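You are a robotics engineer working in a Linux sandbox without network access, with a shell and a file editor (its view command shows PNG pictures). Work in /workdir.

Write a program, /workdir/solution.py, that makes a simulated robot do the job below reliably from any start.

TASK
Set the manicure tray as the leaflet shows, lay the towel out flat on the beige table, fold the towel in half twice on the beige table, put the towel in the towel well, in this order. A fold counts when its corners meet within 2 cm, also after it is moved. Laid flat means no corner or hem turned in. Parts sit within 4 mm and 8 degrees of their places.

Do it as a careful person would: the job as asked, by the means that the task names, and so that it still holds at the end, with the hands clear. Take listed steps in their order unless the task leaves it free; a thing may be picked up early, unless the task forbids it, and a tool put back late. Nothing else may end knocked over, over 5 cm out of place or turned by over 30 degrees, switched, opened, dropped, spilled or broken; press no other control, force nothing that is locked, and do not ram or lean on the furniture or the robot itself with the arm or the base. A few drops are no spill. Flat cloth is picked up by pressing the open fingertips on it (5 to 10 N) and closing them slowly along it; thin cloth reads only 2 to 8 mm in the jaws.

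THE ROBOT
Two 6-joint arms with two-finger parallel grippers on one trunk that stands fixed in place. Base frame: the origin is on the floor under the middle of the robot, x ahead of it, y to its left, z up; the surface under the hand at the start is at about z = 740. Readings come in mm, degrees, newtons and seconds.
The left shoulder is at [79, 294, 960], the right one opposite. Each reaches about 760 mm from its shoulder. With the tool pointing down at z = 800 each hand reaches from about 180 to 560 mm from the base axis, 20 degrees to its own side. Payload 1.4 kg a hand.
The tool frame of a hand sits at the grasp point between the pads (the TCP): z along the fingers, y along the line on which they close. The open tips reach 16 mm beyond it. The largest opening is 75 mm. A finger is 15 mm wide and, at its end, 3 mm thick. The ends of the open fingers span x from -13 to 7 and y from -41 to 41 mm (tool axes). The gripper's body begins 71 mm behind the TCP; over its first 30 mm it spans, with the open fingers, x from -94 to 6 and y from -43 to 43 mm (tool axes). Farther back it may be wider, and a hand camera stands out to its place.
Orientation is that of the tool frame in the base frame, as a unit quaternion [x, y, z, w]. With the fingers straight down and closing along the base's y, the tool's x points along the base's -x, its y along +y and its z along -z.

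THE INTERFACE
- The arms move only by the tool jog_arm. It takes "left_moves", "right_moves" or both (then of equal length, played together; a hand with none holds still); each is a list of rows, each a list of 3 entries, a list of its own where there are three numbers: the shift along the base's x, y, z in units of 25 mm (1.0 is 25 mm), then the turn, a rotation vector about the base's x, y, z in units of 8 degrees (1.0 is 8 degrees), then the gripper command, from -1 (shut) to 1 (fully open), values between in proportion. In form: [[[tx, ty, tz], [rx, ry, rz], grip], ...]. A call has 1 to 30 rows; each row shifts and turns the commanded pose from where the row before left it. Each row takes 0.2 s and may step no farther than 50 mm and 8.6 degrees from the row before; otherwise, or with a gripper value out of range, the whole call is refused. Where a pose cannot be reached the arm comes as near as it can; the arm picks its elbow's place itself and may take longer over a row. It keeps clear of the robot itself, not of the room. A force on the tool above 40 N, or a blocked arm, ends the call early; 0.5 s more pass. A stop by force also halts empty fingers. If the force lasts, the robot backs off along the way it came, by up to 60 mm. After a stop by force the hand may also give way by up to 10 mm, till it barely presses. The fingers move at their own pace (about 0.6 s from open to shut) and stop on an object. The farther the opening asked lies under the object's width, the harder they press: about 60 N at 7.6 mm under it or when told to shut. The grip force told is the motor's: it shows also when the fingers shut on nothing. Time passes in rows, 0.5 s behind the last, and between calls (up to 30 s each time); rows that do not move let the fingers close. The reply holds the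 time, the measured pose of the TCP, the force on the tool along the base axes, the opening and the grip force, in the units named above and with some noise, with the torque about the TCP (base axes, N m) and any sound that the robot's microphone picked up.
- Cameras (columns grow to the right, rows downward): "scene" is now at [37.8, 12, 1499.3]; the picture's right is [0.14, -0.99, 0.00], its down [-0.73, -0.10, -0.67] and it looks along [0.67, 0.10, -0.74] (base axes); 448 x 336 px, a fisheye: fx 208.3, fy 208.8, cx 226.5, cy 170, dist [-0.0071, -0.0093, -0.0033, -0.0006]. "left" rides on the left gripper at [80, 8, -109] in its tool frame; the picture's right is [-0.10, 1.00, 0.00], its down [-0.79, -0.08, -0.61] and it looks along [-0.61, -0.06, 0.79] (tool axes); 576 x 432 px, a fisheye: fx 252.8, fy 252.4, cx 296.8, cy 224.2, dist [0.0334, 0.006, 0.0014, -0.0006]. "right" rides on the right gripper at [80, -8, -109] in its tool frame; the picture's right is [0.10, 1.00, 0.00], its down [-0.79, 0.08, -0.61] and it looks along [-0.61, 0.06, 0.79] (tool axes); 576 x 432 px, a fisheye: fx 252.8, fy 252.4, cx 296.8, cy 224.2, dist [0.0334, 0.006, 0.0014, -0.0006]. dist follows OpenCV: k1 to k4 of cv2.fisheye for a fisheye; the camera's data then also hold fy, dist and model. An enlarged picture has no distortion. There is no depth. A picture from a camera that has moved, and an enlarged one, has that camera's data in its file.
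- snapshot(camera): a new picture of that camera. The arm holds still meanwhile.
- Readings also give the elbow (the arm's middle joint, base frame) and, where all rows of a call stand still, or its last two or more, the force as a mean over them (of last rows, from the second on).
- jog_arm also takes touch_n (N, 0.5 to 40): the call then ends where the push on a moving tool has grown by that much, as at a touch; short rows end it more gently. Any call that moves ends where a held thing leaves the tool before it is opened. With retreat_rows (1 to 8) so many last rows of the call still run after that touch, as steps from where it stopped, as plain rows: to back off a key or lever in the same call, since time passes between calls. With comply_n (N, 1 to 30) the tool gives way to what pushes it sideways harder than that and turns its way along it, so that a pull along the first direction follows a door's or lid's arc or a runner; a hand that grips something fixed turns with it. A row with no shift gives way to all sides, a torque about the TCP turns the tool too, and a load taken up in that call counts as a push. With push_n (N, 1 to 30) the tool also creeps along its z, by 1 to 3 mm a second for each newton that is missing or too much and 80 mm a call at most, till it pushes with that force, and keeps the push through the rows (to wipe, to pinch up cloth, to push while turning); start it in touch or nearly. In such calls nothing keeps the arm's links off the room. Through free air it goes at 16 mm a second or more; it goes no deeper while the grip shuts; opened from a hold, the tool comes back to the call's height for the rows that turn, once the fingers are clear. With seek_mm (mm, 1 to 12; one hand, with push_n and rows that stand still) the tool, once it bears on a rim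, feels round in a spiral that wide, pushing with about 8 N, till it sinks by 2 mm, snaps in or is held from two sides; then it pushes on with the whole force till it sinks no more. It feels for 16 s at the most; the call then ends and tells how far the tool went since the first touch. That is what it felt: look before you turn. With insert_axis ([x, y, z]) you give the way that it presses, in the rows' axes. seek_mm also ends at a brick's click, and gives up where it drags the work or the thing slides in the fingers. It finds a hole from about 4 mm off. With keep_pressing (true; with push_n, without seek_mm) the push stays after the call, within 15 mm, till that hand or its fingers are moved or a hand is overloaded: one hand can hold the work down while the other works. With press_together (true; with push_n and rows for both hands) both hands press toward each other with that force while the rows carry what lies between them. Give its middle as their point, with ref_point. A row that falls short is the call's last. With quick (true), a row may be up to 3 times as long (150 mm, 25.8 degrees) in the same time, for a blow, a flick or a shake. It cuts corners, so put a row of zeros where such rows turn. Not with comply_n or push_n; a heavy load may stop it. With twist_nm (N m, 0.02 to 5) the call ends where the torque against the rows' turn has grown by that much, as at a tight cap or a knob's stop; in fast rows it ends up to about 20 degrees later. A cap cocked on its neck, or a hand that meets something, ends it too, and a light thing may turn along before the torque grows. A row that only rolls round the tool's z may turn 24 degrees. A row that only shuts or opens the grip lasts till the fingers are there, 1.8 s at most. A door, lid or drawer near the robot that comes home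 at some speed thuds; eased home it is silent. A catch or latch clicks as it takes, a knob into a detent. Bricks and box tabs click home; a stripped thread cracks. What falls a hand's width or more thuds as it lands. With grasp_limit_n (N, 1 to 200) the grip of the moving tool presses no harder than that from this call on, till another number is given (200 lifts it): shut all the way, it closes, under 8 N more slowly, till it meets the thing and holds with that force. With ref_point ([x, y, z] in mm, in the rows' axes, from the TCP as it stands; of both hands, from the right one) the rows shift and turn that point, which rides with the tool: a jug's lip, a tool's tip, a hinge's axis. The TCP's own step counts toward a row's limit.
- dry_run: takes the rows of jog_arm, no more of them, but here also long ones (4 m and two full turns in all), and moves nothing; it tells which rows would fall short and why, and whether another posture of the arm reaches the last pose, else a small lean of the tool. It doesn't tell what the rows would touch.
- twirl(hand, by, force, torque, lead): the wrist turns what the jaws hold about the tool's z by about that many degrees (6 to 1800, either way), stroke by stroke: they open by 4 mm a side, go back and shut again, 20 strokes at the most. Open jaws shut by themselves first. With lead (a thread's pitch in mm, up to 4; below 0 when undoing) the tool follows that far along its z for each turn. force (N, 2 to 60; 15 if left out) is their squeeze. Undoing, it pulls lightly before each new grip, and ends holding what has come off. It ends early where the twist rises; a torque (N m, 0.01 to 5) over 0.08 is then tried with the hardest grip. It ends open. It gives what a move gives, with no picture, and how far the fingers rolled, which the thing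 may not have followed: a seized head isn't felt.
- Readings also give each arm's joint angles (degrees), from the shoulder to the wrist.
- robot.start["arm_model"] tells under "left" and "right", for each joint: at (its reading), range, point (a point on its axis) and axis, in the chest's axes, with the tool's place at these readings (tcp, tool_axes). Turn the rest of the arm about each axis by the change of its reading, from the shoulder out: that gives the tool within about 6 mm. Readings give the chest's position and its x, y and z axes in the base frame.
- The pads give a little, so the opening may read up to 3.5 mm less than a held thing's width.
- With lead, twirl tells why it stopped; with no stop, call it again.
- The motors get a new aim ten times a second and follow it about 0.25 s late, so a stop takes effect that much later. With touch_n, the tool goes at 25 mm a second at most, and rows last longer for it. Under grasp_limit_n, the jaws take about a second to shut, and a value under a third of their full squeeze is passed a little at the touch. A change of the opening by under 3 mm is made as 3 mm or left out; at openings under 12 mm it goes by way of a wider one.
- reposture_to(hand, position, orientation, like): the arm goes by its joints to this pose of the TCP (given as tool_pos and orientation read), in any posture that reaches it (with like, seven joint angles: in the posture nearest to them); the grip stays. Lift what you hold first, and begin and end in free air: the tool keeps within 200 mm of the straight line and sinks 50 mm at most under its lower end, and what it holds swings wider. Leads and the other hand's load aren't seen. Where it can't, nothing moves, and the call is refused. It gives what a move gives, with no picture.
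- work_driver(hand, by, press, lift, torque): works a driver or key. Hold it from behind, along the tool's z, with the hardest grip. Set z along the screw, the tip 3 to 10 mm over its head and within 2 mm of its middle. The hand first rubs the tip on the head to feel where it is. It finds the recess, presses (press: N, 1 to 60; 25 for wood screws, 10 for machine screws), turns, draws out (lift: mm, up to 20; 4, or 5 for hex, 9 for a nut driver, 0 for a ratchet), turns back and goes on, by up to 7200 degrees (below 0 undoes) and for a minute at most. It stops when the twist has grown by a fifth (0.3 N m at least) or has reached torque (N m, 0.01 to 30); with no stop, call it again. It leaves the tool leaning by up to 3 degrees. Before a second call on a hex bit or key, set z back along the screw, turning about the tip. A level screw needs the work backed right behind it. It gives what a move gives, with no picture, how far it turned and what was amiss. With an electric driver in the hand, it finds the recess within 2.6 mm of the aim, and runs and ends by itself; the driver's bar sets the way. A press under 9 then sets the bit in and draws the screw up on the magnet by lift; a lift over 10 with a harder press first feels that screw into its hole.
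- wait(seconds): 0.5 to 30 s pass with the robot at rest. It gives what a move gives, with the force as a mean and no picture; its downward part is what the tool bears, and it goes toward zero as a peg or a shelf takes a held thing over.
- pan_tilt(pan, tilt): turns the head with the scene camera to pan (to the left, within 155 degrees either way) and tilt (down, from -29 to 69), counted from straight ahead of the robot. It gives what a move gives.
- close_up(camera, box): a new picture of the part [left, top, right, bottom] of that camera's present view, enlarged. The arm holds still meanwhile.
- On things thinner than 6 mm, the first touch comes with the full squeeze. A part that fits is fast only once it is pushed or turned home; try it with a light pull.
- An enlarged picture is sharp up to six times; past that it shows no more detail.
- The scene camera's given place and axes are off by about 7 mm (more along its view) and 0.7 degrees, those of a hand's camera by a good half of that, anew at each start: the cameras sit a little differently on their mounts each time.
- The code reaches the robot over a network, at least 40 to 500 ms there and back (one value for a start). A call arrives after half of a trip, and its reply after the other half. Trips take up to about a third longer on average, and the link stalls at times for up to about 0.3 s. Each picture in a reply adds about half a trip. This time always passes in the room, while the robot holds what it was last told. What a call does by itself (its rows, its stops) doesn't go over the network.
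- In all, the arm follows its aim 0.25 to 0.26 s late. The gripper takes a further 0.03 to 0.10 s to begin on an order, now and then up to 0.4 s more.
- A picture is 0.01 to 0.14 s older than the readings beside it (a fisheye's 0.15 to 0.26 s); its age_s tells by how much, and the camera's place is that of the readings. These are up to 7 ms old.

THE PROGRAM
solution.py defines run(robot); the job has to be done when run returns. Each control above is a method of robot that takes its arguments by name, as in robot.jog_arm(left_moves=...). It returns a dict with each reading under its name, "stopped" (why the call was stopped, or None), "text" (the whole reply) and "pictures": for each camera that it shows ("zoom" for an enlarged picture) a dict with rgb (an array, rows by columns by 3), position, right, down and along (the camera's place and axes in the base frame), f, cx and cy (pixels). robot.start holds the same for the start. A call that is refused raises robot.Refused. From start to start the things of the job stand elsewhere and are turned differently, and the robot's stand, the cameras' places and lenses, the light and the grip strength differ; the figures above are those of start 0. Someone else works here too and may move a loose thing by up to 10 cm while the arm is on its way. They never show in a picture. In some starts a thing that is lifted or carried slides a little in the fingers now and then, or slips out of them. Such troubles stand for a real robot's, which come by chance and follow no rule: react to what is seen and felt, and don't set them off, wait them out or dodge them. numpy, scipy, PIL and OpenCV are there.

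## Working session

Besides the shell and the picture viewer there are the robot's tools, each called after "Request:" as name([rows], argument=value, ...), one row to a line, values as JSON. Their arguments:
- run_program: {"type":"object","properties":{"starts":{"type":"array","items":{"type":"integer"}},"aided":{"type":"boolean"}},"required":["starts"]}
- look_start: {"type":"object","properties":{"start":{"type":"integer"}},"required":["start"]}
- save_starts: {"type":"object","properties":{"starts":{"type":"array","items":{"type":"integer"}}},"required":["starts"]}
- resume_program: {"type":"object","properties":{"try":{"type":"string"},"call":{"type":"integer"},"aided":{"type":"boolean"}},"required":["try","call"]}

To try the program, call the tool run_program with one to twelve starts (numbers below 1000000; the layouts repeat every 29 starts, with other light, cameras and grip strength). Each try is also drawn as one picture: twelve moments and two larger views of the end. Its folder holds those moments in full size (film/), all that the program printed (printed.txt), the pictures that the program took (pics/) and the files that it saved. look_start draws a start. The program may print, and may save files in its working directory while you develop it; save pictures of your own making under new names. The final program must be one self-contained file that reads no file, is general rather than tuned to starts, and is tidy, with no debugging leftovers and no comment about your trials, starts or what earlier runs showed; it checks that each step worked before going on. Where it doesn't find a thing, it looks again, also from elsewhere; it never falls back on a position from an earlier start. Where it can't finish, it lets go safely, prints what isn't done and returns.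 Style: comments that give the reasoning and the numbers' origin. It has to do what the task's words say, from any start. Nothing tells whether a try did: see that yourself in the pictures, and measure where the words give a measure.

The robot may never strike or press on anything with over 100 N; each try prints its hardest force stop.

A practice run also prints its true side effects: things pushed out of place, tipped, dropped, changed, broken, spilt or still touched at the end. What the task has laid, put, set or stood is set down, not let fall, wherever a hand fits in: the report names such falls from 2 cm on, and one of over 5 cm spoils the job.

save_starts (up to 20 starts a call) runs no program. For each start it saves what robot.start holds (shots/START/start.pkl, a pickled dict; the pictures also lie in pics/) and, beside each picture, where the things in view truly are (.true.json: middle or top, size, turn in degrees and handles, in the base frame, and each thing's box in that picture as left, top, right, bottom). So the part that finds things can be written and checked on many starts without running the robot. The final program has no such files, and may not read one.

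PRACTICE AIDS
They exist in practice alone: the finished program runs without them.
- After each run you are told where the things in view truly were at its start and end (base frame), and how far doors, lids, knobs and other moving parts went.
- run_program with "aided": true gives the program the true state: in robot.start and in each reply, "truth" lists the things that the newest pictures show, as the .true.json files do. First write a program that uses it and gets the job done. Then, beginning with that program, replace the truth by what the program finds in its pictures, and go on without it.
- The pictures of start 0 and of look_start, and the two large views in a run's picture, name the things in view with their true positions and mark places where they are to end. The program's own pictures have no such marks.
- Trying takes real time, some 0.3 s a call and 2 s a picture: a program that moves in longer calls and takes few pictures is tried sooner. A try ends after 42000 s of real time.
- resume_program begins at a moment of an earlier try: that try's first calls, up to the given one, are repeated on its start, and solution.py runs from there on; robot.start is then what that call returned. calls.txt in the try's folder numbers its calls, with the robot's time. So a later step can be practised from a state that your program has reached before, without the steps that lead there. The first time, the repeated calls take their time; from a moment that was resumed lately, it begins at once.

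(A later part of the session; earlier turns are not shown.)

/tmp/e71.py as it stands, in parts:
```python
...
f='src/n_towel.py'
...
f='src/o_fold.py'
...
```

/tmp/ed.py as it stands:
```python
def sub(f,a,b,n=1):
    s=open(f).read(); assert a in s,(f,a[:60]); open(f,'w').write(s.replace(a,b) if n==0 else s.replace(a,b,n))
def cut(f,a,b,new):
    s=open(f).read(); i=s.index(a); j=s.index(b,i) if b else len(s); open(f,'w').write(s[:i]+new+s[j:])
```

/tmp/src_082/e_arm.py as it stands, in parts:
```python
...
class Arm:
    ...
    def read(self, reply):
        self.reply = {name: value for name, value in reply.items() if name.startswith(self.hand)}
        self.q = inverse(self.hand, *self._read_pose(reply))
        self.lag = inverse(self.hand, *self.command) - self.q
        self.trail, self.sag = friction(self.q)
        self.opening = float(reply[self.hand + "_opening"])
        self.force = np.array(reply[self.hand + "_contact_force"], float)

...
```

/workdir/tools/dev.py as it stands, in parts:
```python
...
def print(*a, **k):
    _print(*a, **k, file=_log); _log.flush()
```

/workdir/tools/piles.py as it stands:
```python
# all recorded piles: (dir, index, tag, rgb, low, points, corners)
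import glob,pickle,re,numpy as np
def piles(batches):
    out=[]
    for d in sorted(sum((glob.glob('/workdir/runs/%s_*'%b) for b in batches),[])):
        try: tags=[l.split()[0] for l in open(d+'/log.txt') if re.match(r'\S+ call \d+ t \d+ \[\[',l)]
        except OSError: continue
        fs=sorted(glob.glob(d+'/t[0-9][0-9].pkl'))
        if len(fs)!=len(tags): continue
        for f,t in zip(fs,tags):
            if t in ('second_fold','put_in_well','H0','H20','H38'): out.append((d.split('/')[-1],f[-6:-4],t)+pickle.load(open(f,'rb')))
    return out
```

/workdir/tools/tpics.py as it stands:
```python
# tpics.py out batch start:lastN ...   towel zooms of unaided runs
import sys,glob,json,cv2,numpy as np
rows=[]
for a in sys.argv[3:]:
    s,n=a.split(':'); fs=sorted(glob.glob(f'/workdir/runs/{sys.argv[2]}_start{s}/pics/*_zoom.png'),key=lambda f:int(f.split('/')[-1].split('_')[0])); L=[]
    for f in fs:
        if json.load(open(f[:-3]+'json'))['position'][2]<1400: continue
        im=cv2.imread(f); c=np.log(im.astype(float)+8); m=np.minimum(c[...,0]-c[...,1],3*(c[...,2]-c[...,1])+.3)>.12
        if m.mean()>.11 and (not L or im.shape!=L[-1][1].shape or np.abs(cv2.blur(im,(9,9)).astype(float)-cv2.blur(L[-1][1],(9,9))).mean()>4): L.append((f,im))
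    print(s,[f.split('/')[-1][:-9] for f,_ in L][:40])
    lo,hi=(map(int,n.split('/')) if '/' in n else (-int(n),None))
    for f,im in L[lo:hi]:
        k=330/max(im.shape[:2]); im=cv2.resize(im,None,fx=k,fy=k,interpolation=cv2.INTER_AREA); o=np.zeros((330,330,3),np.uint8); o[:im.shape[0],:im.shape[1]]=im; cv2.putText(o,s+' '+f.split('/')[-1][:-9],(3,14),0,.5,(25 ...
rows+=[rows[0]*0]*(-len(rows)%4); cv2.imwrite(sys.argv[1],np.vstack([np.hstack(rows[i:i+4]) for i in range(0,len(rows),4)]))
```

View /workdir/v/m.png

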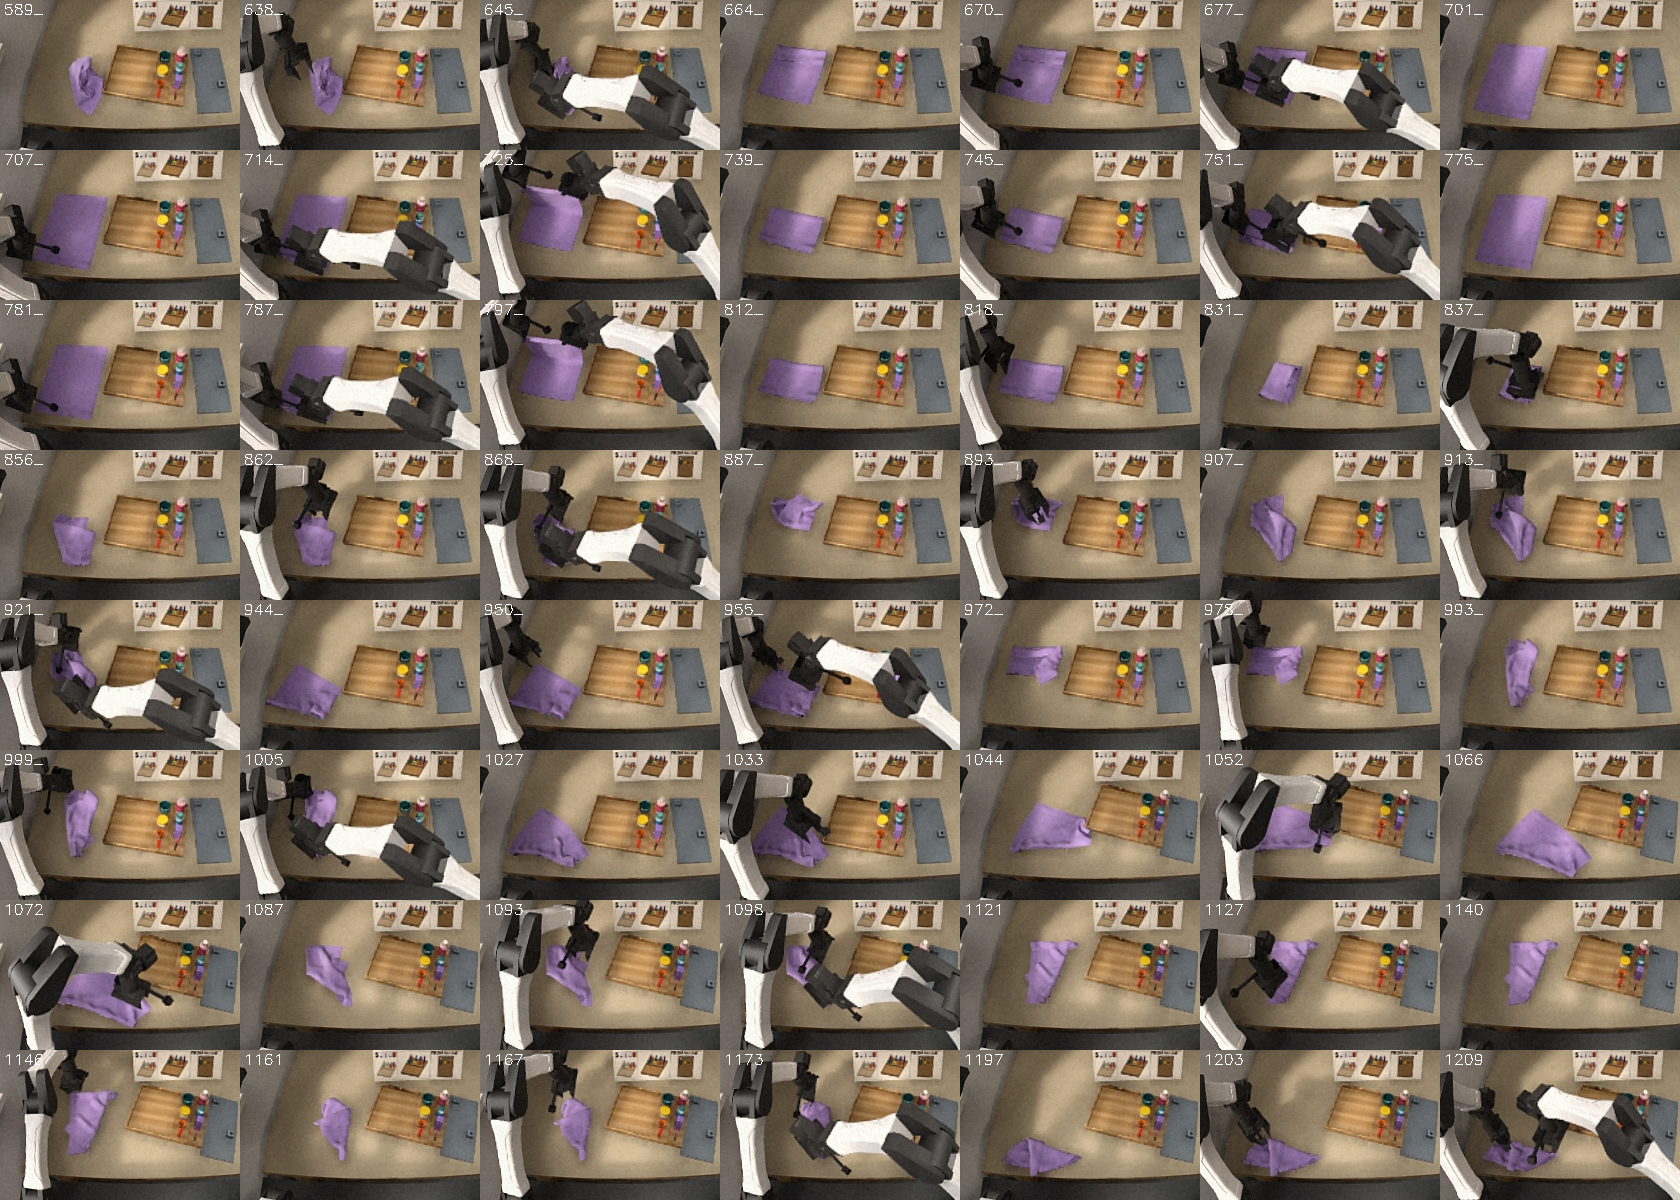

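```bash
cd /workdir && cat > ends.txt <<'E'
084 238 98 507 4 470 -74 749 462 -74 785 461 -88 766 456 -77 763
084 239 -150 393 57 491 58 754 496 59 758 478 52 778 488 73 749
084 240 -85 378 -107 314 -176 753 324 -193 752 320 -180 771 328 -183 749
084 241 -168 392 8 487 -11 755 493 -14 760 481 -4 785 487 -1 749
084 242 -73 367 -125 333 -217 753 323 -222 758 340 -216 769 340 -219 749
084 243 163 491 -23 585 8 760 587 12 753 587 -1 749 582 9 766
084 244 -48 310 -69 333 -167 755 331 -168 766 344 -156 771 342 -163 749
084 245 180 416 -61 506 -87 749 501 -89 773 510 -103 762 509 -99 753
084 246 -92 346 1 284 -76 754 293 -85 763 295 -79 775 293 -80 749
084 247 -100 395 -42 319 -108 752 329 -125 758 332 -107 776 333 -115 749
084 248 -77 361 -24 324 -116 754 313 -117 763 321 -108 768 336 -117 749
084 249 -104 401 1 327 -64 752 325 -69 759 340 -65 770 333 -70 749
E
cat > tools/comp.py <<'E'
# layer offsets (toward the hems' end, toward the open side) of A (2nd), D (3rd), C (top) from the bottom corner
import sys,glob,re,pickle,numpy as np,cv2
from scipy.spatial.distance import pdist
exec(open('/workdir/tools/piles.py').read())
def comp(c,m,ax):
    b=c[:,2].argmin(); A={0:3,3:0,1:2,2:1}[b]; C=b^1; D=(b+2)%4; r=c[:,:2].mean(0)-m
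    u=ax*np.sign(ax@r); v=np.array([-ax[1],ax[0]]); v=v*np.sign(v@r)
    return ((c[[A,D,C],:2]-c[b,:2])@np.c_[u,v]).T.ravel()
def show(tag,rows):
    for n,r,g in rows: print('%-16s end A D C %s  side A D C %s  gap %.0f'%(n,r[:3].round().astype(int),r[3:].round().astype(int),g))
    R=np.array([r for _,r,_ in rows]); print(tag,'mean',R.mean(0).round(1),'sd',R.std(0).round(1),'gap %.1f'%np.mean([g for *_,g in rows]))
rows=[]
for l in open('/workdir/ends.txt'):
    v=l.split()
    if v[0] in sys.argv[1:]:
        w=np.array(v[2:],float); c=w[3:].reshape(4,3); a=np.radians(w[0]); rows.append((v[1],comp(c,w[1:3],np.array([np.cos(a),np.sin(a)])),pdist(c[:,:2]).max()))
if rows: show('ENDS',rows)
P={'second_fold':[],'put_in_well':[]}
for d,k,t,rgb,low,pts,c in piles(sys.argv[1:]):
    if pdist(c[:,:2]).max()>45 or t not in P: continue
    m,s,a=cv2.minAreaRect(pts.astype(np.float32)); a=np.radians(a+90*(s[1]>s[0])); P[t].append((d+':'+k,comp(c,np.array(m),np.array([np.cos(a),np.sin(a)])),pdist(c[:,:2]).max()))
for t in P:
    if P[t]: show(t,P[t])
S={(n[:-3],int(n[-2:])):r for n,r,g in P['second_fold']}; Dl=[r-S[n[:-3],int(n[-2:])-1] for n,r,g in P['put_in_well'] if (n[:-3],int(n[-2:])-1) in S]
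if Dl: print('transfer mean',np.mean(Dl,0).round(1),'sd',np.std(Dl,0).round(1))
E
python tools/comp.py 083 084; python tools/comp.py 082 | grep -E "mean"
```

```text
238              end A D C [ 1 13 -1]  side A D C [14 11  8]  gap 17
239              end A D C [ -5   0 -19]  side A D C [14 16 13]  gap 23
240              end A D C [-8 10 -4]  side A D C [13  5  8]  gap 20
241              end A D C [-2  3 -6]  side A D C [10 14  2]  gap 16
242              end A D C [-4 -2 -3]  side A D C [ 6 17 -1]  gap 18
243              end A D C [-4 -5 -8]  side A D C [12  8  8]  gap 13
244              end A D C [-3 -4 -4]  side A D C [ 9 12 -6]  gap 18
245              end A D C [ 3  4 -5]  side A D C [12 16  2]  gap 17
246              end A D C [-4  5 -1]  side A D C [ 9  0 -2]  gap 13
247              end A D C [-4 11 -8]  side A D C [15  2  2]  gap 20
248              end A D C [ -4  -5 -12]  side A D C [11 22 13]  gap 23
249              end A D C [-4  1 -7]  side A D C [ 7  8 -6]  gap 16
ENDS mean [-3.2  2.5 -6.4 11.2 10.9  3.4] sd [2.7 5.8 4.9 2.8 6.4 6.2] gap 17.6
083_start10:05   end A D C [-2  1  1]  side A D C [ 4  8 -7]  gap 15
083_start16:05   end A D C [-1 -1 -8]  side A D C [ 3  9 -6]  gap 17
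083_start18:05   end A D C [-8 -1 -3]  side A D C [ 8  3 -1]  gap 11
083_start2:05    end A D C [-10   0  -4]  side A D C [ 6  3 -4]  gap 13
083_start20:05   end A D C [ 0  0 -2]  side A D C [ 8 13  1]  gap 13
083_start22:05   end A D C [-2  7  0]  side A D C [ 8  5 -3]  gap 11
083_start23:05   end A D C [-7  0 -4]  side A D C [14  3  5]  gap 16
083_start28:05   end A D C [-3 -7 -7]  side A D C [ 9 18  4]  gap 19
083_start9:05    end A D C [-4 10  3]  side A D C [13  5  1]  gap 17
second_fold mean [-4.3  1.  -2.6  8.3  7.5 -1.1] sd [3.3 4.6 3.3 3.6 4.9 4.1] gap 14.7
083_start10:06   end A D C [0 1 1]  side A D C [ 7 12 -4]  gap 16
083_start16:06   end A D C [-2 -2 -5]  side A D C [ 3  9 -6]  gap 15
083_start18:06   end A D C [-4 -4 -7]  side A D C [12 13 10]  gap 13
083_start2:06    end A D C [-4  7  2]  side A D C [  6   0 -11]  gap 18
083_start20:06   end A D C [ 0 -3 -5]  side A D C [ 7 11 -6]  gap 16
083_start22:06   end A D C [-5  4  1]  side A D C [ 9  2 -6]  gap 17
083_start23:06   end A D C [-9 -2 -4]  side A D C [15  3  2]  gap 17
083_start28:06   end A D C [-8 -9 -8]  side A D C [ 8 21  5]  gap 23
083_start9:06    end A D C [-2 10 -1]  side A D C [12  0  0]  gap 17
put_in_well mean [-3.8  0.2 -3.   8.7  7.8 -1.7] sd [3.  5.6 3.7 3.5 6.7 6.2] gap 17.0
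transfer mean [ 0.5 -0.8 -0.5  0.4  0.3 -0.6] sd [3.3 3.  3.1 1.8 4.3 5.3]
second_fold mean [-4.5 -1.9 -8.1 10.6 11.4  2.6] sd [2.1 5.5 5.  3.4 4.8 3.9] gap 15.8
put_in_well mean [-1.6  0.1 -3.   7.8  9.3  1.6] sd [ 6.8  7.3  6.5 11.2 10.4  7.4] gap 19.0
transfer mean [ 0.3  0.4  2.8  0.6  0.2 -0.1] sd [2.8 4.6 4.2 3.7 4.  4.8]
```

```bash
cd /workdir && python tools/tpics.py v/m.png 084 238:2 239:2 241:2 247:2 248:2 240:2 >/dev/null
```

```text
(no output)
```

View /workdir/v/m.png

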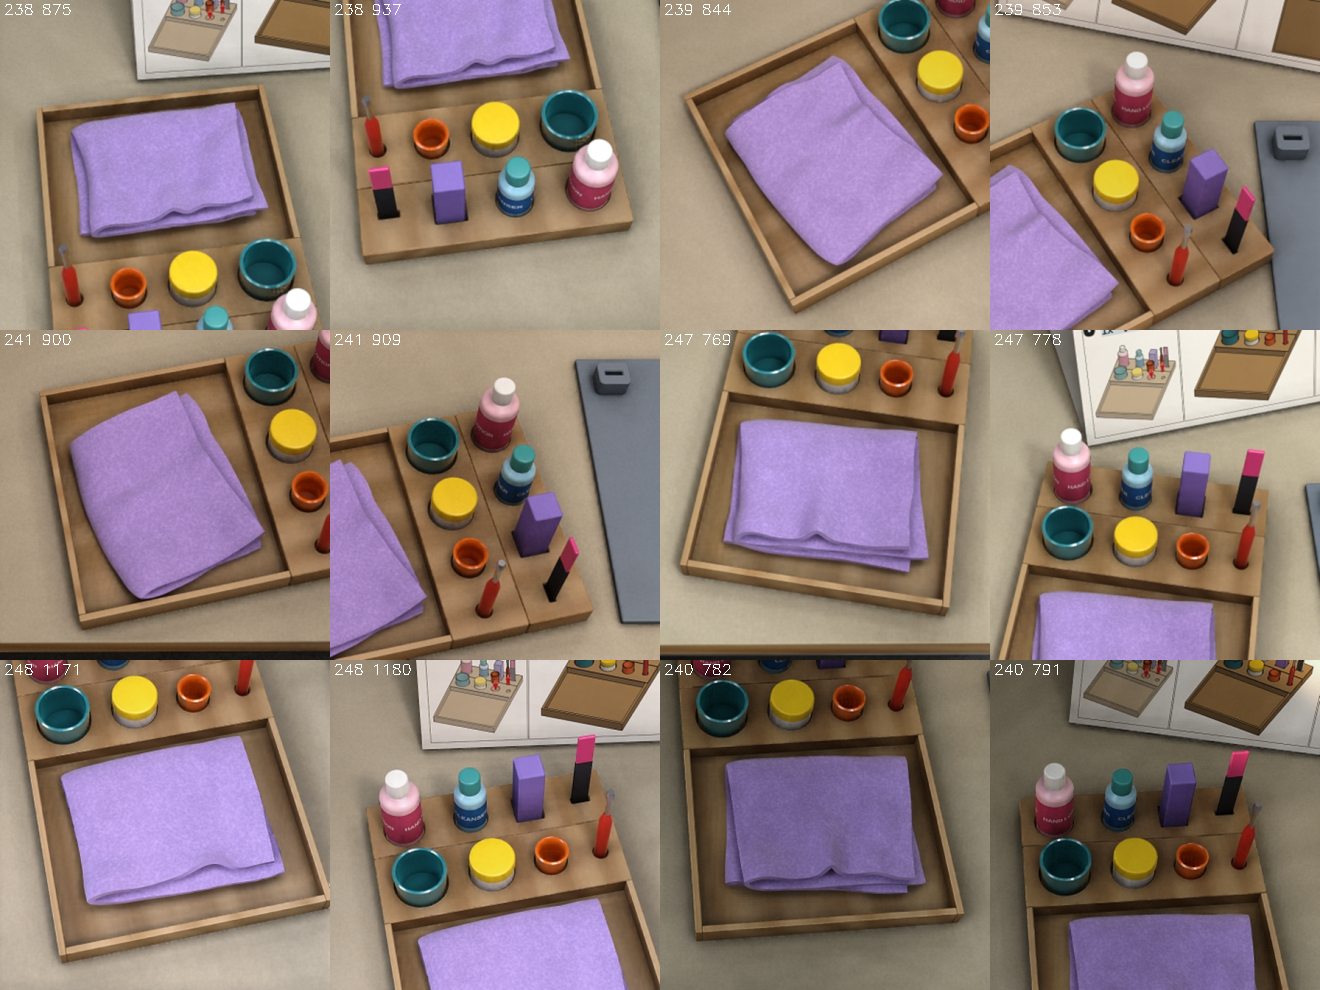

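```bash
cd /workdir && cat exp40.py; cat > tools/tr.py <<'E'
import sys
src=open('/workdir/tools/comp.py').read(); exec(src[:src.index('rows=[]')])
wrap=lambda a,p=360:(a+p/2)%p-p/2
L=piles(sys.argv[1:]); out=[]
for p,q in zip(L,L[1:]):
    if p[0]==q[0] and p[2]=='second_fold' and q[2]=='put_in_well' and pdist(q[6][:,:2]).max()<45 and q[6][:,2].min()>747:
        r=[];ang=[];M=[]
        for x in (p,q):
            m,s,a=cv2.minAreaRect(x[5].astype(np.float32)); a=np.radians(a+90*(s[1]>s[0])); ax=np.array([np.cos(a),np.sin(a)]); c=x[6]; r.append(comp(c,np.array(m),ax)); rr=c[:,:2].mean(0)-m; u=ax*np.sign(ax@rr); side=np.sign(u[0]*rr[1]-u[1]*rr[0]); ang.append(np.degrees(np.arctan2(u[1],u[0]))); M.append(m)
        log=open('/workdir/runs/%s/log.txt'%p[0]).read(); pin=re.findall(r'L 4.7.*tilt (\d+) -> ([\d.]+)\n  let \[\'. (.*?)\'\] \[\[(.*?)\]\].*\n(?:   setdown.*\n)*(  DROPPED)?',log)[0]
        import glob; ck=sorted(glob.glob('/workdir/runs/%s/ck_[0-9]*.pkl'%p[0]),key=lambda f:int(f.split('ck_')[1][:-4]))[-1]; st=pickle.load(open(ck,'rb'))[1]
        def find(o):
            if isinstance(o,dict):
                if 'tray' in o and isinstance(o['tray'],np.ndarray): return o['tray']
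                o=list(o.values())
            if isinstance(o,(list,tuple)):
                for v in o:
                    t=find(v)
                    if t is not None: return t
        tray=find(st); d=r[1]-r[0]
        out.append((d[4:].mean(),'%-12s side %+d dside %5.1f dend %5.1f | before side %5.1f end %5.1f | turn %4.0f skew %4.0f pitch %s w %s %s %s'%(p[0],side,d[4:].mean(),d[1:3].mean(),r[0][4:].mean()-r[0][3]/2,r[0][1:3].mean()-r[0][0]/2,side*wrap(ang[1]-ang[0]),side*wrap(ang[1]-tray[2],180),pin[0],pin[1],pin[2],pin[4])))
for _,l in sorted(out): print(l)
E
python tools/tr.py 080 082 083
```

```text
def side_cam(T,xy):
    a=T.right; best=None
    for d in (230,270,320):
        for z in (800,840,880,920):
            for off in (0,-25,25,-45):
                h=a.heading(xy)+off; p=at(xy-d*rz(h)[:2,0],z); q=a.inverse(p,tool_R(h,75))
                if a.margin(q)>3 and T.rig.room.gaps(a,[q],10.,ORDER)[0]>15: return T.rig.room.travel(a,q,10.,skip=ORDER)
def sidepic(T,xy,tag,z=790):
    a=T.right; v=a.look(); s=125
    im=a.look_closely(v,at(xy,z)+np.array([[s,0,0],[-s,0,0],[0,s,0],[0,-s,0]]),0).rgb
    im=cv2.resize(im[::-1,::-1] if v.R[2,1]>0 else im,(440,440*im.shape[0]//im.shape[1]),interpolation=cv2.INTER_AREA); cv2.putText(im,tag,(3,14),0,.5,(255,255,255),1)
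    _n[0]+=1; cv2.imwrite('s%02d.png'%_n[0],im[...,::-1])
def state(robot,T,o,order=None):
    c=corners(robot,T.rig); mid,sz,turn=cv2.minAreaRect(o.points.astype(np.float32)); u=rz(turn)[:2,0]; v=left_of(u)
    if sz[0]<sz[1]: u,v=v,u
    r=np.array(mid)-c[:,:2].mean(0); A=np.c_[u*np.sign(r@u),-v*np.sign(r@v)]
    order=np.argsort(c[:,2]) if order is None else order
    return order,(c[order[1:]]-c[order[0]])[:,:2]@A,spatial.distance.pdist(c[:,:2]).max(),np.array(mid),A.T,np.sort(sz)[::-1]
import copy
def unpinch(H,arm,point,inward,pull=0.,force=3.,leans=(.05,-.15),wide=70.):
    pinch, R = H.held[arm], arm.pose()[1]; sign=np.sign(R[:2, 1] @ inward); A=np.c_[at(inward,0),at(left_of(inward),0),UP]
    way, widths = R[:, 1] * sign, list(np.arange(arm.opening, wide, 5.0)) + [wide] * 2
    turns = [rot(np.cross(at(inward, 0), UP) * (lean - math.asin(way[2]))) for lean in np.linspace(*leans, len(widths))]
    poses = [(point - k*at(inward,0) - turn @ (way * mm / 2 + R @ [pinch.edge, 0, TIP]), turn @ R) for mm, turn,k in zip(widths, turns,np.linspace(0,pull,len(widths)))]
    down, up = line([arm.pose(), poses[0]], 5.0) + poses[:1]*2, [(poses[-1][0] + mm * UP, poses[-1][1]) for mm in (5, 15, 30, 45, 60)]
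    push=arm.pressing([0,0,-force]); log=[]; robot=H.rig.robot; H.rig.overview(); c0=corners(robot,H.rig); k0=c0[:,2].argmin()
    def tip():
        p,R=arm.pose(); H.rig.overview(); log.append(((p+R@[pinch.edge,sign*arm.opening/2,TIP]-point)@A).round().astype(int).tolist()+[int(round((corners(robot,H.rig)-c0)[k0]@A[:,0]))])
    drive({arm:(arm.commands(arm.solve(down))+np.outer([0]*(len(down)-2)+[.5,1],push),[arm.grip]*len(down))}); tip()
    drive({arm:(arm.commands(arm.solve(poses),arm.inverse(*poses[0]))+push[None],[grip_for(w) for w in widths[1:]+widths[-1:]])}); tip()
    drive({arm:(arm.commands(arm.solve(up),arm.inverse(*poses[-1])),[arm.grip]*len(up))}); tip(); print('   tips',log)
    del H.held[arm]
def transfer(T,S,pic,goal,leads,floor,edge=0,shift=0.,D=58.,release=None,drop=36.):
    _,_,_,m,A,sz=S; H=T.hands; a=T.left
    inward,across,L=A[0],A[1],sz[0]
    if edge==2: d=A[0]*sz[0]-A[1]*sz[1]; L=np.linalg.norm(d)-6; inward=unit(d); across=left_of(inward)
    hand=np.sign(across@left_of(inward))
    lever,hang=L/2-D,L-D; hold=m-lever*inward+shift*across,inward,min(D+15,75),4.7,10; landings=[]
    for lead in leads or [-inward]:
        g=goal+shift*hand*left_of(-lead)
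        way=[at(g+(lever-back*hang)*lead,floor+up*hang+drop) for back,up in LANDING]; way[0][2]=floor+hang+92
        end=max(way[1:],key=lambda point: np.linalg.norm(point[:2]-LEFT_SHOULDER)),-lead
        landings.append((min((p.cost for p in H.pinches(a,*hold,end)),default=np.inf)+25*len(landings),way,end))
    landings.sort(key=lambda l:l[0])
    if landings[0][0]>150: raise Trouble('no pinch')
    p=H.take(a,*hold,landings[0][2]); w=a.opening; pic('pinched %.1f'%w); over=hold[0]+.6*hang*inward
    H.carry({a:[at(hold[0]+10*inward,TABLE_Z+50),at(over,TABLE_Z+hang+15),at(over,TABLE_Z+hang+90)]},14,{a:inward},2); pic('lifted',850)
    for _,way,(_,inw) in landings:
        with contextlib.suppress(NoWay):
            H.carry({a:way[:1]},14,{a:inw},2); H.carry({a:way[1:]},12,{a:inw},2,exact=True); pic('down'); miss=(H.holding(a)-way[-1]).round().astype(int).tolist()
            if release: unpinch(H,a,at(way[-1],floor+14),inw,**release)
            else: H.let_go({a:-inw})
            return 'w %.1f pitch %d cost %.0f'%(w,p.pitch,p.cost)+(' lead %d %s'%(round(-inw@leads[0]),miss) if leads else '')
    raise Trouble('no way')
def _set(H,arm,point,inward,skip=()):
    try: unpinch(H,arm,point,inward,leans=(0,-.1))
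    except NoWay: print('DROPPED'); H.let_go({arm:-inward})
ClothHands.set_down=_set
def series(robot,F,variants,pics):
    T=F.towel; o=T.look(); S=state(robot,T,o); spot=S[3]; print('START',S[1].round().astype(int).tolist(),'%.0f'%S[2],S[5].round())
    for name,k in variants:
        well=name[0]=='W'; on=pics and not well
        def pic(tag,z=790):
            if on: sidepic(T,T.hands.holding(T.left)[:2] if T.hands.held else spot,name+' '+tag,z)
            elif pics: film(T.rig,tag)
        if on:
            with contextlib.suppress(Trouble): side_cam(T,S[3])
        lw=-F.to_holes if k.get('edge',0) else left_of(F.to_holes)
        where=(F.well,[lw,-lw],TABLE_Z+TRAY_FLOOR) if well else (spot,None,TABLE_Z)
        try: note=transfer(T,S,pic,*where,**k); pic('after')
        except Trouble as e:
            note='TROUBLE %s'%str(e)[:80]; T.put_down()
            if 'no pinch' in note: print('VAR',name,note); continue
        T.last=name; o=T.look(); N=state(robot,T,o,S[0])
        print('VAR',name,'delta',(N[1]-S[1]).round().astype(int).tolist(),'gap %.0f -> %.0f'%(S[2],N[2]),N[5].round(),'top',robot.truth['towel']['top_z'],'miss',((N[3]-where[0])@N[4].T).round(),note,'t %d'%robot.t); S=N
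        if S[2]>45 or well: break
_choose3=Folding.choose
def _choose4(F,*a):
    r=_choose3(F,*a)
    if F.folds==2: raise KeyError
    return r
Folding.choose=_choose4
def trial(robot,V,pics):
    robot=Counted(robot); rig=load_cal(robot); tell_stops(rig); S=fake_set(rig,robot)
    try:
        S.make_room(); F=Folding(S); T=F.towel; F.follow_tray(); spy(robot,T,False); F.is_true=lambda o: True; look=T.look; capped(T,8); print('side',F.side)
        try: F.finish()
        except KeyError: T.look=look; series(robot,F,V,pics)
    except (Trouble,SystemError) as e: print('TROUBLE',e)
    except Exception:
        import traceback; print('EXC',traceback.format_exc()[-900:])
def run(robot):
    pin=dict(pull=12.,leans=(0,-.1))
    V=[('Dd',dict(edge=2,D=62.)),('Hp',dict(shift=15,release=pin)),('Dp',dict(edge=2,D=62.,release=pin)),('H35d',dict(shift=35)),('H35p',dict(shift=35,release=pin))]
    k=int(robot.start['left_tool_pos'][0]*10)%5
    trial(robot,(V*3)[k:k+5]+[('WH',dict(shift=15,release=pin))],True)
080_start20  side +1 dside  -7.5 dend  16.9 | before side   2.3 end  -3.6 | turn   92 skew   -1 pitch 10 w 11.5 miss [-3, 2, 2] slant 0 yaw -2 
082_start9   side -1 dside  -6.6 dend   8.1 | before side  -0.9 end   1.1 | turn  170 skew   -7 pitch 20 w 14.0 miss [-4, 3, 0] slant 1 yaw 1 
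082_start2   side -1 dside  -6.2 dend   3.2 | before side   7.2 end -11.1 | turn  168 skew  -11 pitch 30 w 12.2 miss [-1, 2, -2] slant 9 yaw 1   DROPPED
080_start25  side -1 dside  -5.5 dend   0.8 | before side   6.1 end   0.8 | turn -175 skew   -3 pitch 38 w 13.6 miss [-10, 0, -3] slant 7 yaw 7   DROPPED
080_start7   side -1 dside  -5.4 dend  -2.1 | before side  -1.0 end   0.1 | turn  157 skew   -3 pitch 20 w 14.4 miss [-5, 2, 0] slant 1 yaw 1 
083_start2   side -1 dside  -4.7 dend   6.6 | before side  -3.8 end   3.3 | turn -178 skew   -5 pitch 30 w 11.2 miss [-3, 6, -6] slant 8 yaw 1 
083_start20  side +1 dside  -4.5 dend  -3.2 | before side   3.0 end  -1.1 | turn   84 skew   -7 pitch 10 w 13.9 miss [0, 2, 1] slant 0 yaw -2 
083_start9   side -1 dside  -3.4 dend  -2.0 | before side  -3.6 end   8.7 | turn -180 skew   -1 pitch 10 w 11.7 miss [-1, -2, 1] slant 0 yaw 2 
082_start20  side +1 dside  -3.3 dend  -0.1 | before side  -0.5 end  -1.5 | turn   84 skew   -5 pitch 10 w 11.8 miss [-2, 2, 0] slant 0 yaw -2 
083_start22  side +1 dside  -3.2 dend  -1.3 | before side  -2.7 end   4.7 | turn  105 skew   -6 pitch 0 w 12.4 miss [-1, 3, 2] slant 0 yaw -2 
083_start23  side +1 dside  -1.6 dend  -1.2 | before side  -3.1 end   1.8 | turn   77 skew  -14 pitch 38 w 12.8 miss [-1, 8, -4] slant 7 yaw -4   DROPPED
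082_start15  side -1 dside  -0.9 dend   5.5 | before side  -1.0 end   1.0 | turn  -81 skew    0 pitch 0 w 14.1 miss [-3, 8, -4] slant 9 yaw -1 
082_start27  side +1 dside  -0.8 dend   3.6 | before side  -0.8 end   1.6 | turn  173 skew   -1 pitch 0 w 12.9 miss [-3, 1, 1] slant 0 yaw 2 
080_start22  side +1 dside  -0.4 dend  12.1 | before side  -1.0 end   1.0 | turn  108 skew   -0 pitch 0 w 14.1 miss [-2, 3, 1] slant 0 yaw -2 
082_start22  side +1 dside  -0.3 dend  -1.6 | before side  -0.5 end  -2.5 | turn  105 skew   -2 pitch 0 w 12.9 miss [-1, 3, 2] slant 0 yaw -2   DROPPED
083_start16  side -1 dside   0.1 dend   0.9 | before side  -0.1 end  -4.0 | turn -106 skew   -5 pitch 0 w 13.7 miss [-2, 2, 1] slant 0 yaw -1 
083_start28  side -1 dside   1.7 dend  -1.9 | before side   6.6 end  -5.3 | turn -110 skew   -3 pitch 10 w 13.1 miss [-2, 3, 0] slant 1 yaw -2 
082_start1   side -1 dside   1.7 dend   3.5 | before side   1.5 end  -0.1 | turn  -89 skew   -4 pitch 0 w 11.7 miss [-2, 3, 1] slant 0 yaw -1 
080_start18  side -1 dside   2.6 dend  -1.6 | before side  -1.2 end   3.1 | turn  -74 skew    2 pitch 20 w 13.1 miss [0, 2, 1] slant 0 yaw -1 
082_start28  side -1 dside   2.9 dend  -3.0 | before side   8.3 end  -6.6 | turn -115 skew   -6 pitch 10 w 13.0 miss [-2, 3, 0] slant 0 yaw -2   DROPPED
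083_start10  side -1 dside   3.4 dend  -0.0 | before side  -1.5 end   2.0 | turn -106 skew   -0 pitch 10 w 11.7 miss [-6, 14, -5] slant 6 yaw -4 
080_start1   side -1 dside   4.2 dend  -7.1 | before side  -1.1 end  -0.9 | turn  -82 skew    1 pitch 0 w 14.7 miss [-2, 4, 1] slant 0 yaw -2 
082_start10  side -1 dside   5.7 dend  -7.3 | before side   1.3 end  -3.9 | turn -113 skew   -4 pitch 0 w 12.1 miss [-8, 13, -10] slant 8 yaw -1   DROPPED
080_start27  side -1 dside   6.6 dend  -1.7 | before side   8.8 end  -4.9 | turn -168 skew   -3 pitch 10 w 12.9 miss [-4, -2, 1] slant 0 yaw -2 
082_start18  side -1 dside   7.3 dend  -2.3 | before side  -2.1 end   4.0 | turn  -84 skew   -2 pitch 0 w 12.1 miss [0, 5, 0] slant 10 yaw -1   DROPPED
083_start18  side -1 dside  10.8 dend  -3.5 | before side  -3.4 end   1.8 | turn  -75 skew    1 pitch 10 w 10.0 miss [-4, 6, -2] slant 9 yaw -2 
080_start15  side -1 dside  14.2 dend   7.5 | before side  -2.6 end   3.9 | turn  -81 skew    2 pitch 10 w 14.1 miss [1, 2, 4] slant 0 yaw -1 
```

```bash
cd /workdir && cat > tools/f2.py <<'E'
import sys
src=open('/workdir/tools/comp.py').read(); exec(src[:src.index('rows=[]')])
wrap=lambda a,p=360:(a+p/2)%p-p/2
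L=piles(sys.argv[1:]); out=[]
for p in L:
    if p[2]=='second_fold' and pdist(p[6][:,:2]).max()<65:
        m,s,a=cv2.minAreaRect(p[5].astype(np.float32)); a=np.radians(a+90*(s[1]>s[0])); ax=np.array([np.cos(a),np.sin(a)]); c=p[6]; r=comp(c,np.array(m),ax); side=1 if c[:,1].mean()<m[1] else -1
        log=open('/workdir/runs/%s/log.txt'%p[0]).read(); blocks=re.split(r'\n(?=\S+ call \d+ t \d+ \[\[)','\n'+log); k=int(p[1]); b=blocks[k-1]
        pin=re.findall(r'pinch left \[(.*?)\] L 2 op (\d+).*cost (\d+) yaw (\S+) tilt (\d+) -> ([\d.]+)\n  let \[\'. (.*?)\'\]',b)[-1]; j1=re.findall(r'judge fold 1 (\S+)',b); j2=re.findall(r'judge fold 2 (\S+)',blocks[k])
        q=pickle.load(open('/workdir/runs/%s/t%02d.pkl'%(p[0],k-1),'rb')); lo=c[:,2].argmin(); mv=(c[lo]-q[3][lo])[:2]*[1,side]
        e=r[4:].mean()-r[3]/2
        out.append((e,'%-12s %s side %+d e side %5.1f end %5.1f gap %2.0f judge %s %s | B moved %s | %s %s'%(p[0],p[1],side,e,r[1:3].mean()-r[0]/2,pdist(c[:,:2]).max(),*(j1 or '-'),*(j2 or '-'),mv.round(),' '.join(pin),'DROP'*('DROPPED' in b))))
for _,l in sorted(out): print(re.sub(' +',' ',l))
E
python tools/f2.py 080 082 083
```

```text
083_start2 05 side -1 e side -3.8 end 3.3 gap 13 judge 0.1 14.2 | B moved [ 0. 15.] | 404.3 177.1 58 0 4 0 8.1 miss [1, -2, 2] slant 0 yaw -1 
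083_start9 05 side -1 e side -3.6 end 8.7 gap 17 judge 2.6 13.1 | B moved [ 1. 15.] | 388. 197.9 58 1 5 0 7.8 miss [1, -4, 0] slant 11 yaw 0 
083_start18 05 side -1 e side -3.4 end 1.8 gap 11 judge -1.1 11.9 | B moved [-2. 20.] | 384.4 135.3 58 0 3 0 7.7 miss [1, 0, 1] slant 1 yaw -0 
083_start23 05 side +1 e side -3.1 end 1.8 gap 16 judge 8.5 10.9 | B moved [-2. 13.] | 381.2 245. 58 0 1 0 7.8 miss [0, -2, 1] slant 1 yaw 0 
083_start22 05 side +1 e side -2.7 end 4.7 gap 11 judge -0.0 13.1 | B moved [-1. 16.] | 372.7 376.9 58 0 -3 0 7.9 miss [-2, 0, -1] slant 0 yaw 0 
080_start15 05 side -1 e side -2.6 end 3.9 gap 15 judge - - | B moved [ 3. 17.] | 383.1 195.3 58 0 -0 0 8.0 miss [-3, -1, 0] slant 0 yaw 0 
082_start18 05 side -1 e side -2.1 end 4.0 gap 14 judge -2.2 13.7 | B moved [ 5. -1.] | 390.3 136. 58 0 2 0 7.8 miss [0, 0, 0] slant 1 yaw -0 
082_start23 05 side +1 e side -1.5 end -0.1 gap 17 judge 7.9 11.3 | B moved [-1. 6.] | 387.8 243.6 58 0 1 0 8.2 miss [0, -1, 2] slant 1 yaw 0 DROP
083_start10 05 side -1 e side -1.5 end 2.0 gap 15 judge -3.4 15.9 | B moved [-2. 10.] | 395.5 140.1 58 0 4 0 8.8 miss [0, 1, 2] slant 0 yaw 0 
080_start18 05 side -1 e side -1.2 end 3.1 gap 14 judge - - | B moved [-2. 14.] | 387.2 134.5 58 0 4 0 8.7 miss [0, 1, 0] slant 1 yaw -0 
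080_start1 05 side -1 e side -1.1 end -0.9 gap 14 judge - - | B moved [-1. 19.] | 383.3 181.2 58 0 4 0 7.5 miss [1, 1, 1] slant 1 yaw -0 
080_start7 06 side -1 e side -1.0 end 0.1 gap 9 judge - - | B moved [-2. 6.] | 378.9 263.4 58 2 3 0 7.4 miss [0, -3, 0] slant 11 yaw 0 DROP
082_start15 05 side -1 e side -1.0 end 1.0 gap 17 judge 3.6 13.3 | B moved [2. 4.] | 393.7 190.5 58 0 5 0 8.0 miss [1, 0, 1] slant 0 yaw 0 
080_start22 05 side +1 e side -1.0 end 1.0 gap 11 judge - - | B moved [-4. 20.] | 378.2 378. 58 0 -0 0 7.3 miss [1, 2, 1] slant 0 yaw 0 
082_start9 05 side -1 e side -0.9 end 1.1 gap 13 judge 1.7 14.4 | B moved [-1. 9.] | 389. 204.3 58 0 5 0 6.2 miss [2, -4, -1] slant 10 yaw 0 DROP
082_start27 06 side +1 e side -0.8 end 1.6 gap 15 judge 0.3 16.7 | B moved [-5. 10.] | 411.4 451.7 58 2 -7 10 8.0 miss [0, 0, 1] slant 0 yaw 0 DROP
082_start22 05 side +1 e side -0.5 end -2.5 gap 8 judge -1.8 14.8 | B moved [-3. 9.] | 375.1 377.3 58 0 -1 0 9.0 miss [1, 0, 1] slant 0 yaw 0 
082_start20 05 side +1 e side -0.5 end -1.5 gap 10 judge -0.9 16.2 | B moved [-2. 8.] | 386.7 272.8 58 0 -2 0 8.8 miss [-1, 1, 1] slant 0 yaw -0 DROP
083_start16 05 side -1 e side -0.1 end -4.0 gap 17 judge -4.3 18.4 | B moved [-5. 7.] | 380.6 226.7 58 0 4 0 8.4 miss [-1, -1, 0] slant 0 yaw -0 
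080_start23 07 side +1 e side 0.6 end -2.0 gap 10 judge - - | B moved [-3. 18.] | 374.1 246.9 58 0 -0 0 7.7 miss [1, -1, 1] slant 1 yaw 0 
082_start10 05 side -1 e side 1.3 end -3.9 gap 15 judge -2.1 17.6 | B moved [-3. 0.] | 392.5 143.8 58 0 2 0 8.5 miss [1, -1, 2] slant 0 yaw -0 
082_start1 05 side -1 e side 1.5 end -0.1 gap 15 judge 2.7 15.7 | B moved [-3. 10.] | 388.7 181.6 58 0 3 0 7.7 miss [-2, 1, 0] slant 0 yaw -0 
080_start20 05 side +1 e side 2.3 end -3.6 gap 12 judge - - | B moved [-3. 20.] | 386.6 279.3 58 0 -4 0 8.2 miss [0, 1, 1] slant 0 yaw -0 
083_start20 05 side +1 e side 3.0 end -1.1 gap 13 judge -4.3 16.2 | B moved [-3. 13.] | 381.4 275.3 58 0 -1 0 7.6 miss [-1, 1, 2] slant 0 yaw 0 
080_start10 05 side -1 e side 3.4 end -9.9 gap 16 judge - - | B moved [-7. 13.] | 389.5 142.1 58 0 1 0 8.5 miss [2, 1, 1] slant 1 yaw 0 
080_start25 05 side -1 e side 6.1 end 0.8 gap 19 judge - - | B moved [-2. 8.] | 389.3 202. 58 23 13 0 7.1 miss [-2, -3, -1] slant 11 yaw 0 DROP
083_start28 05 side -1 e side 6.6 end -5.3 gap 19 judge -2.5 16.0 | B moved [-2. 13.] | 379.6 207.1 58 0 2 0 8.0 miss [1, -1, 0] slant 0 yaw 0 
082_start2 05 side -1 e side 7.2 end -11.1 gap 19 judge -1.8 20.9 | B moved [-4. 4.] | 413.4 172.4 58 0 1 0 7.8 miss [0, 1, 2] slant 1 yaw -0 
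082_start28 05 side -1 e side 8.3 end -6.6 gap 19 judge 0.1 18.8 | B moved [-6. 9.] | 385.4 208.1 58 0 -1 0 7.0 miss [-3, -1, -1] slant 1 yaw -0 
080_start27 06 side -1 e side 8.8 end -4.9 gap 19 judge - - | B moved [-10. 17.] | 367.5 308.3 58 21 1 38 7.6 miss [-1, -4, -1] slant 2 yaw 7 
082_start16 05 side -1 e side 10.1 end -14.8 gap 26 judge -0.9 22.6 | B moved [-6. 3.] | 378.2 230.8 58 0 1 0 7.6 miss [2, 0, 1] slant 1 yaw -0 
```

```bash
cd /workdir && python - <<'E'
import sys; sys.path.insert(0,'/tmp')
from ed import *
f='tools/f2.py'
sub(f,"mv=(c[lo]-q[3][lo])[:2]*[1,side]","""lt=re.findall(r"let \\[.*?'\\] (\\[\\[.*?\\]\\]) (\\[\\[.*\\]\\])",b)[-1]; cl=np.array(eval(lt[1])); mv=(cl[lo]-q[3][lo])[:2]*[1,side]; hand=np.array(eval(lt[0])[0]); p0=np.array(pin[0].split(),float); C0=q[3][lo^1,:2]; mv=np.r_[mv,(hand-cl[lo,:2])*[1,side]-(p0-C0)*[1,-side]]""")
E
python tools/f2.py 080 082 083 | cut -d'|' -f1,2
```

```text
083_start2 05 side -1 e side -3.8 end 3.3 gap 13 judge 0.1 14.2 | B moved [ -2. 8. 8. -11.] 
083_start9 05 side -1 e side -3.6 end 8.7 gap 17 judge 2.6 13.1 | B moved [ -0. 5. 2. -13.] 
083_start18 05 side -1 e side -3.4 end 1.8 gap 11 judge -1.1 11.9 | B moved [-2. 9. 8. -9.] 
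083_start23 05 side +1 e side -3.1 end 1.8 gap 16 judge 8.5 10.9 | B moved [-1. 6. -2. -1.] 
083_start22 05 side +1 e side -2.7 end 4.7 gap 11 judge -0.0 13.1 | B moved [-1. 7. 1. -8.] 
080_start15 05 side -1 e side -2.6 end 3.9 gap 15 judge - - | B moved [ -1. 7. 3. -10.] 
082_start18 05 side -1 e side -2.1 end 4.0 gap 14 judge -2.2 13.7 | B moved [-2. 7. 8. -9.] 
082_start23 05 side +1 e side -1.5 end -0.1 gap 17 judge 7.9 11.3 | B moved [-1. 6. 0. -5.] 
083_start10 05 side -1 e side -1.5 end 2.0 gap 15 judge -3.4 15.9 | B moved [ -2. 8. 6. -12.] 
080_start18 05 side -1 e side -1.2 end 3.1 gap 14 judge - - | B moved [-2. 8. 6. -9.] 
080_start1 05 side -1 e side -1.1 end -0.9 gap 14 judge - - | B moved [ -1. 7. 8. -16.] 
080_start7 06 side -1 e side -1.0 end 0.1 gap 9 judge - - | B moved [ -2. 6. 7. -10.] 
082_start15 05 side -1 e side -1.0 end 1.0 gap 17 judge 3.6 13.3 | B moved [ 0. 6. 9. -16.] 
080_start22 05 side +1 e side -1.0 end 1.0 gap 11 judge - - | B moved [-2. 8. -4. 3.] 
082_start9 05 side -1 e side -0.9 end 1.1 gap 13 judge 1.7 14.4 | B moved [ -2. 8. 7. -14.] 
082_start27 06 side +1 e side -0.8 end 1.6 gap 15 judge 0.3 16.7 | B moved [ -5. 9. 13. -18.] 
082_start22 05 side +1 e side -0.5 end -2.5 gap 8 judge -1.8 14.8 | B moved [-2. 6. 2. 1.] 
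082_start20 05 side +1 e side -0.5 end -1.5 gap 10 judge -0.9 16.2 | B moved [-1. 8. 3. -8.] 
083_start16 05 side -1 e side -0.1 end -4.0 gap 17 judge -4.3 18.4 | B moved [-2. 6. 3. -9.] 
080_start23 07 side +1 e side 0.6 end -2.0 gap 10 judge - - | B moved [-2. 6. -3. 1.] 
082_start10 05 side -1 e side 1.3 end -3.9 gap 15 judge -2.1 17.6 | B moved [-2. 8. 4. -8.] 
082_start1 05 side -1 e side 1.5 end -0.1 gap 15 judge 2.7 15.7 | B moved [ -1. 7. 6. -12.] 
080_start20 05 side +1 e side 2.3 end -3.6 gap 12 judge - - | B moved [ -1. 7. 7. -14.] 
083_start20 05 side +1 e side 3.0 end -1.1 gap 13 judge -4.3 16.2 | B moved [-1. 6. -2. -8.] 
080_start10 05 side -1 e side 3.4 end -9.9 gap 16 judge - - | B moved [-2. 7. 7. -7.] 
080_start25 05 side -1 e side 6.1 end 0.8 gap 19 judge - - | B moved [ -2. 8. 5. -12.] 
083_start28 05 side -1 e side 6.6 end -5.3 gap 19 judge -2.5 16.0 | B moved [ -2. 9. 7. -11.] 
082_start2 05 side -1 e side 7.2 end -11.1 gap 19 judge -1.8 20.9 | B moved [-1. 8. 7. -8.] 
082_start28 05 side -1 e side 8.3 end -6.6 gap 19 judge 0.1 18.8 | B moved [-3. 7. 5. -5.] 
080_start27 06 side -1 e side 8.8 end -4.9 gap 19 judge - - | B moved [-2. 10. 1. -7.] 
082_start16 05 side -1 e side 10.1 end -14.8 gap 26 judge -0.9 22.6 | B moved [-2. 7. 6. -8.] 
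```

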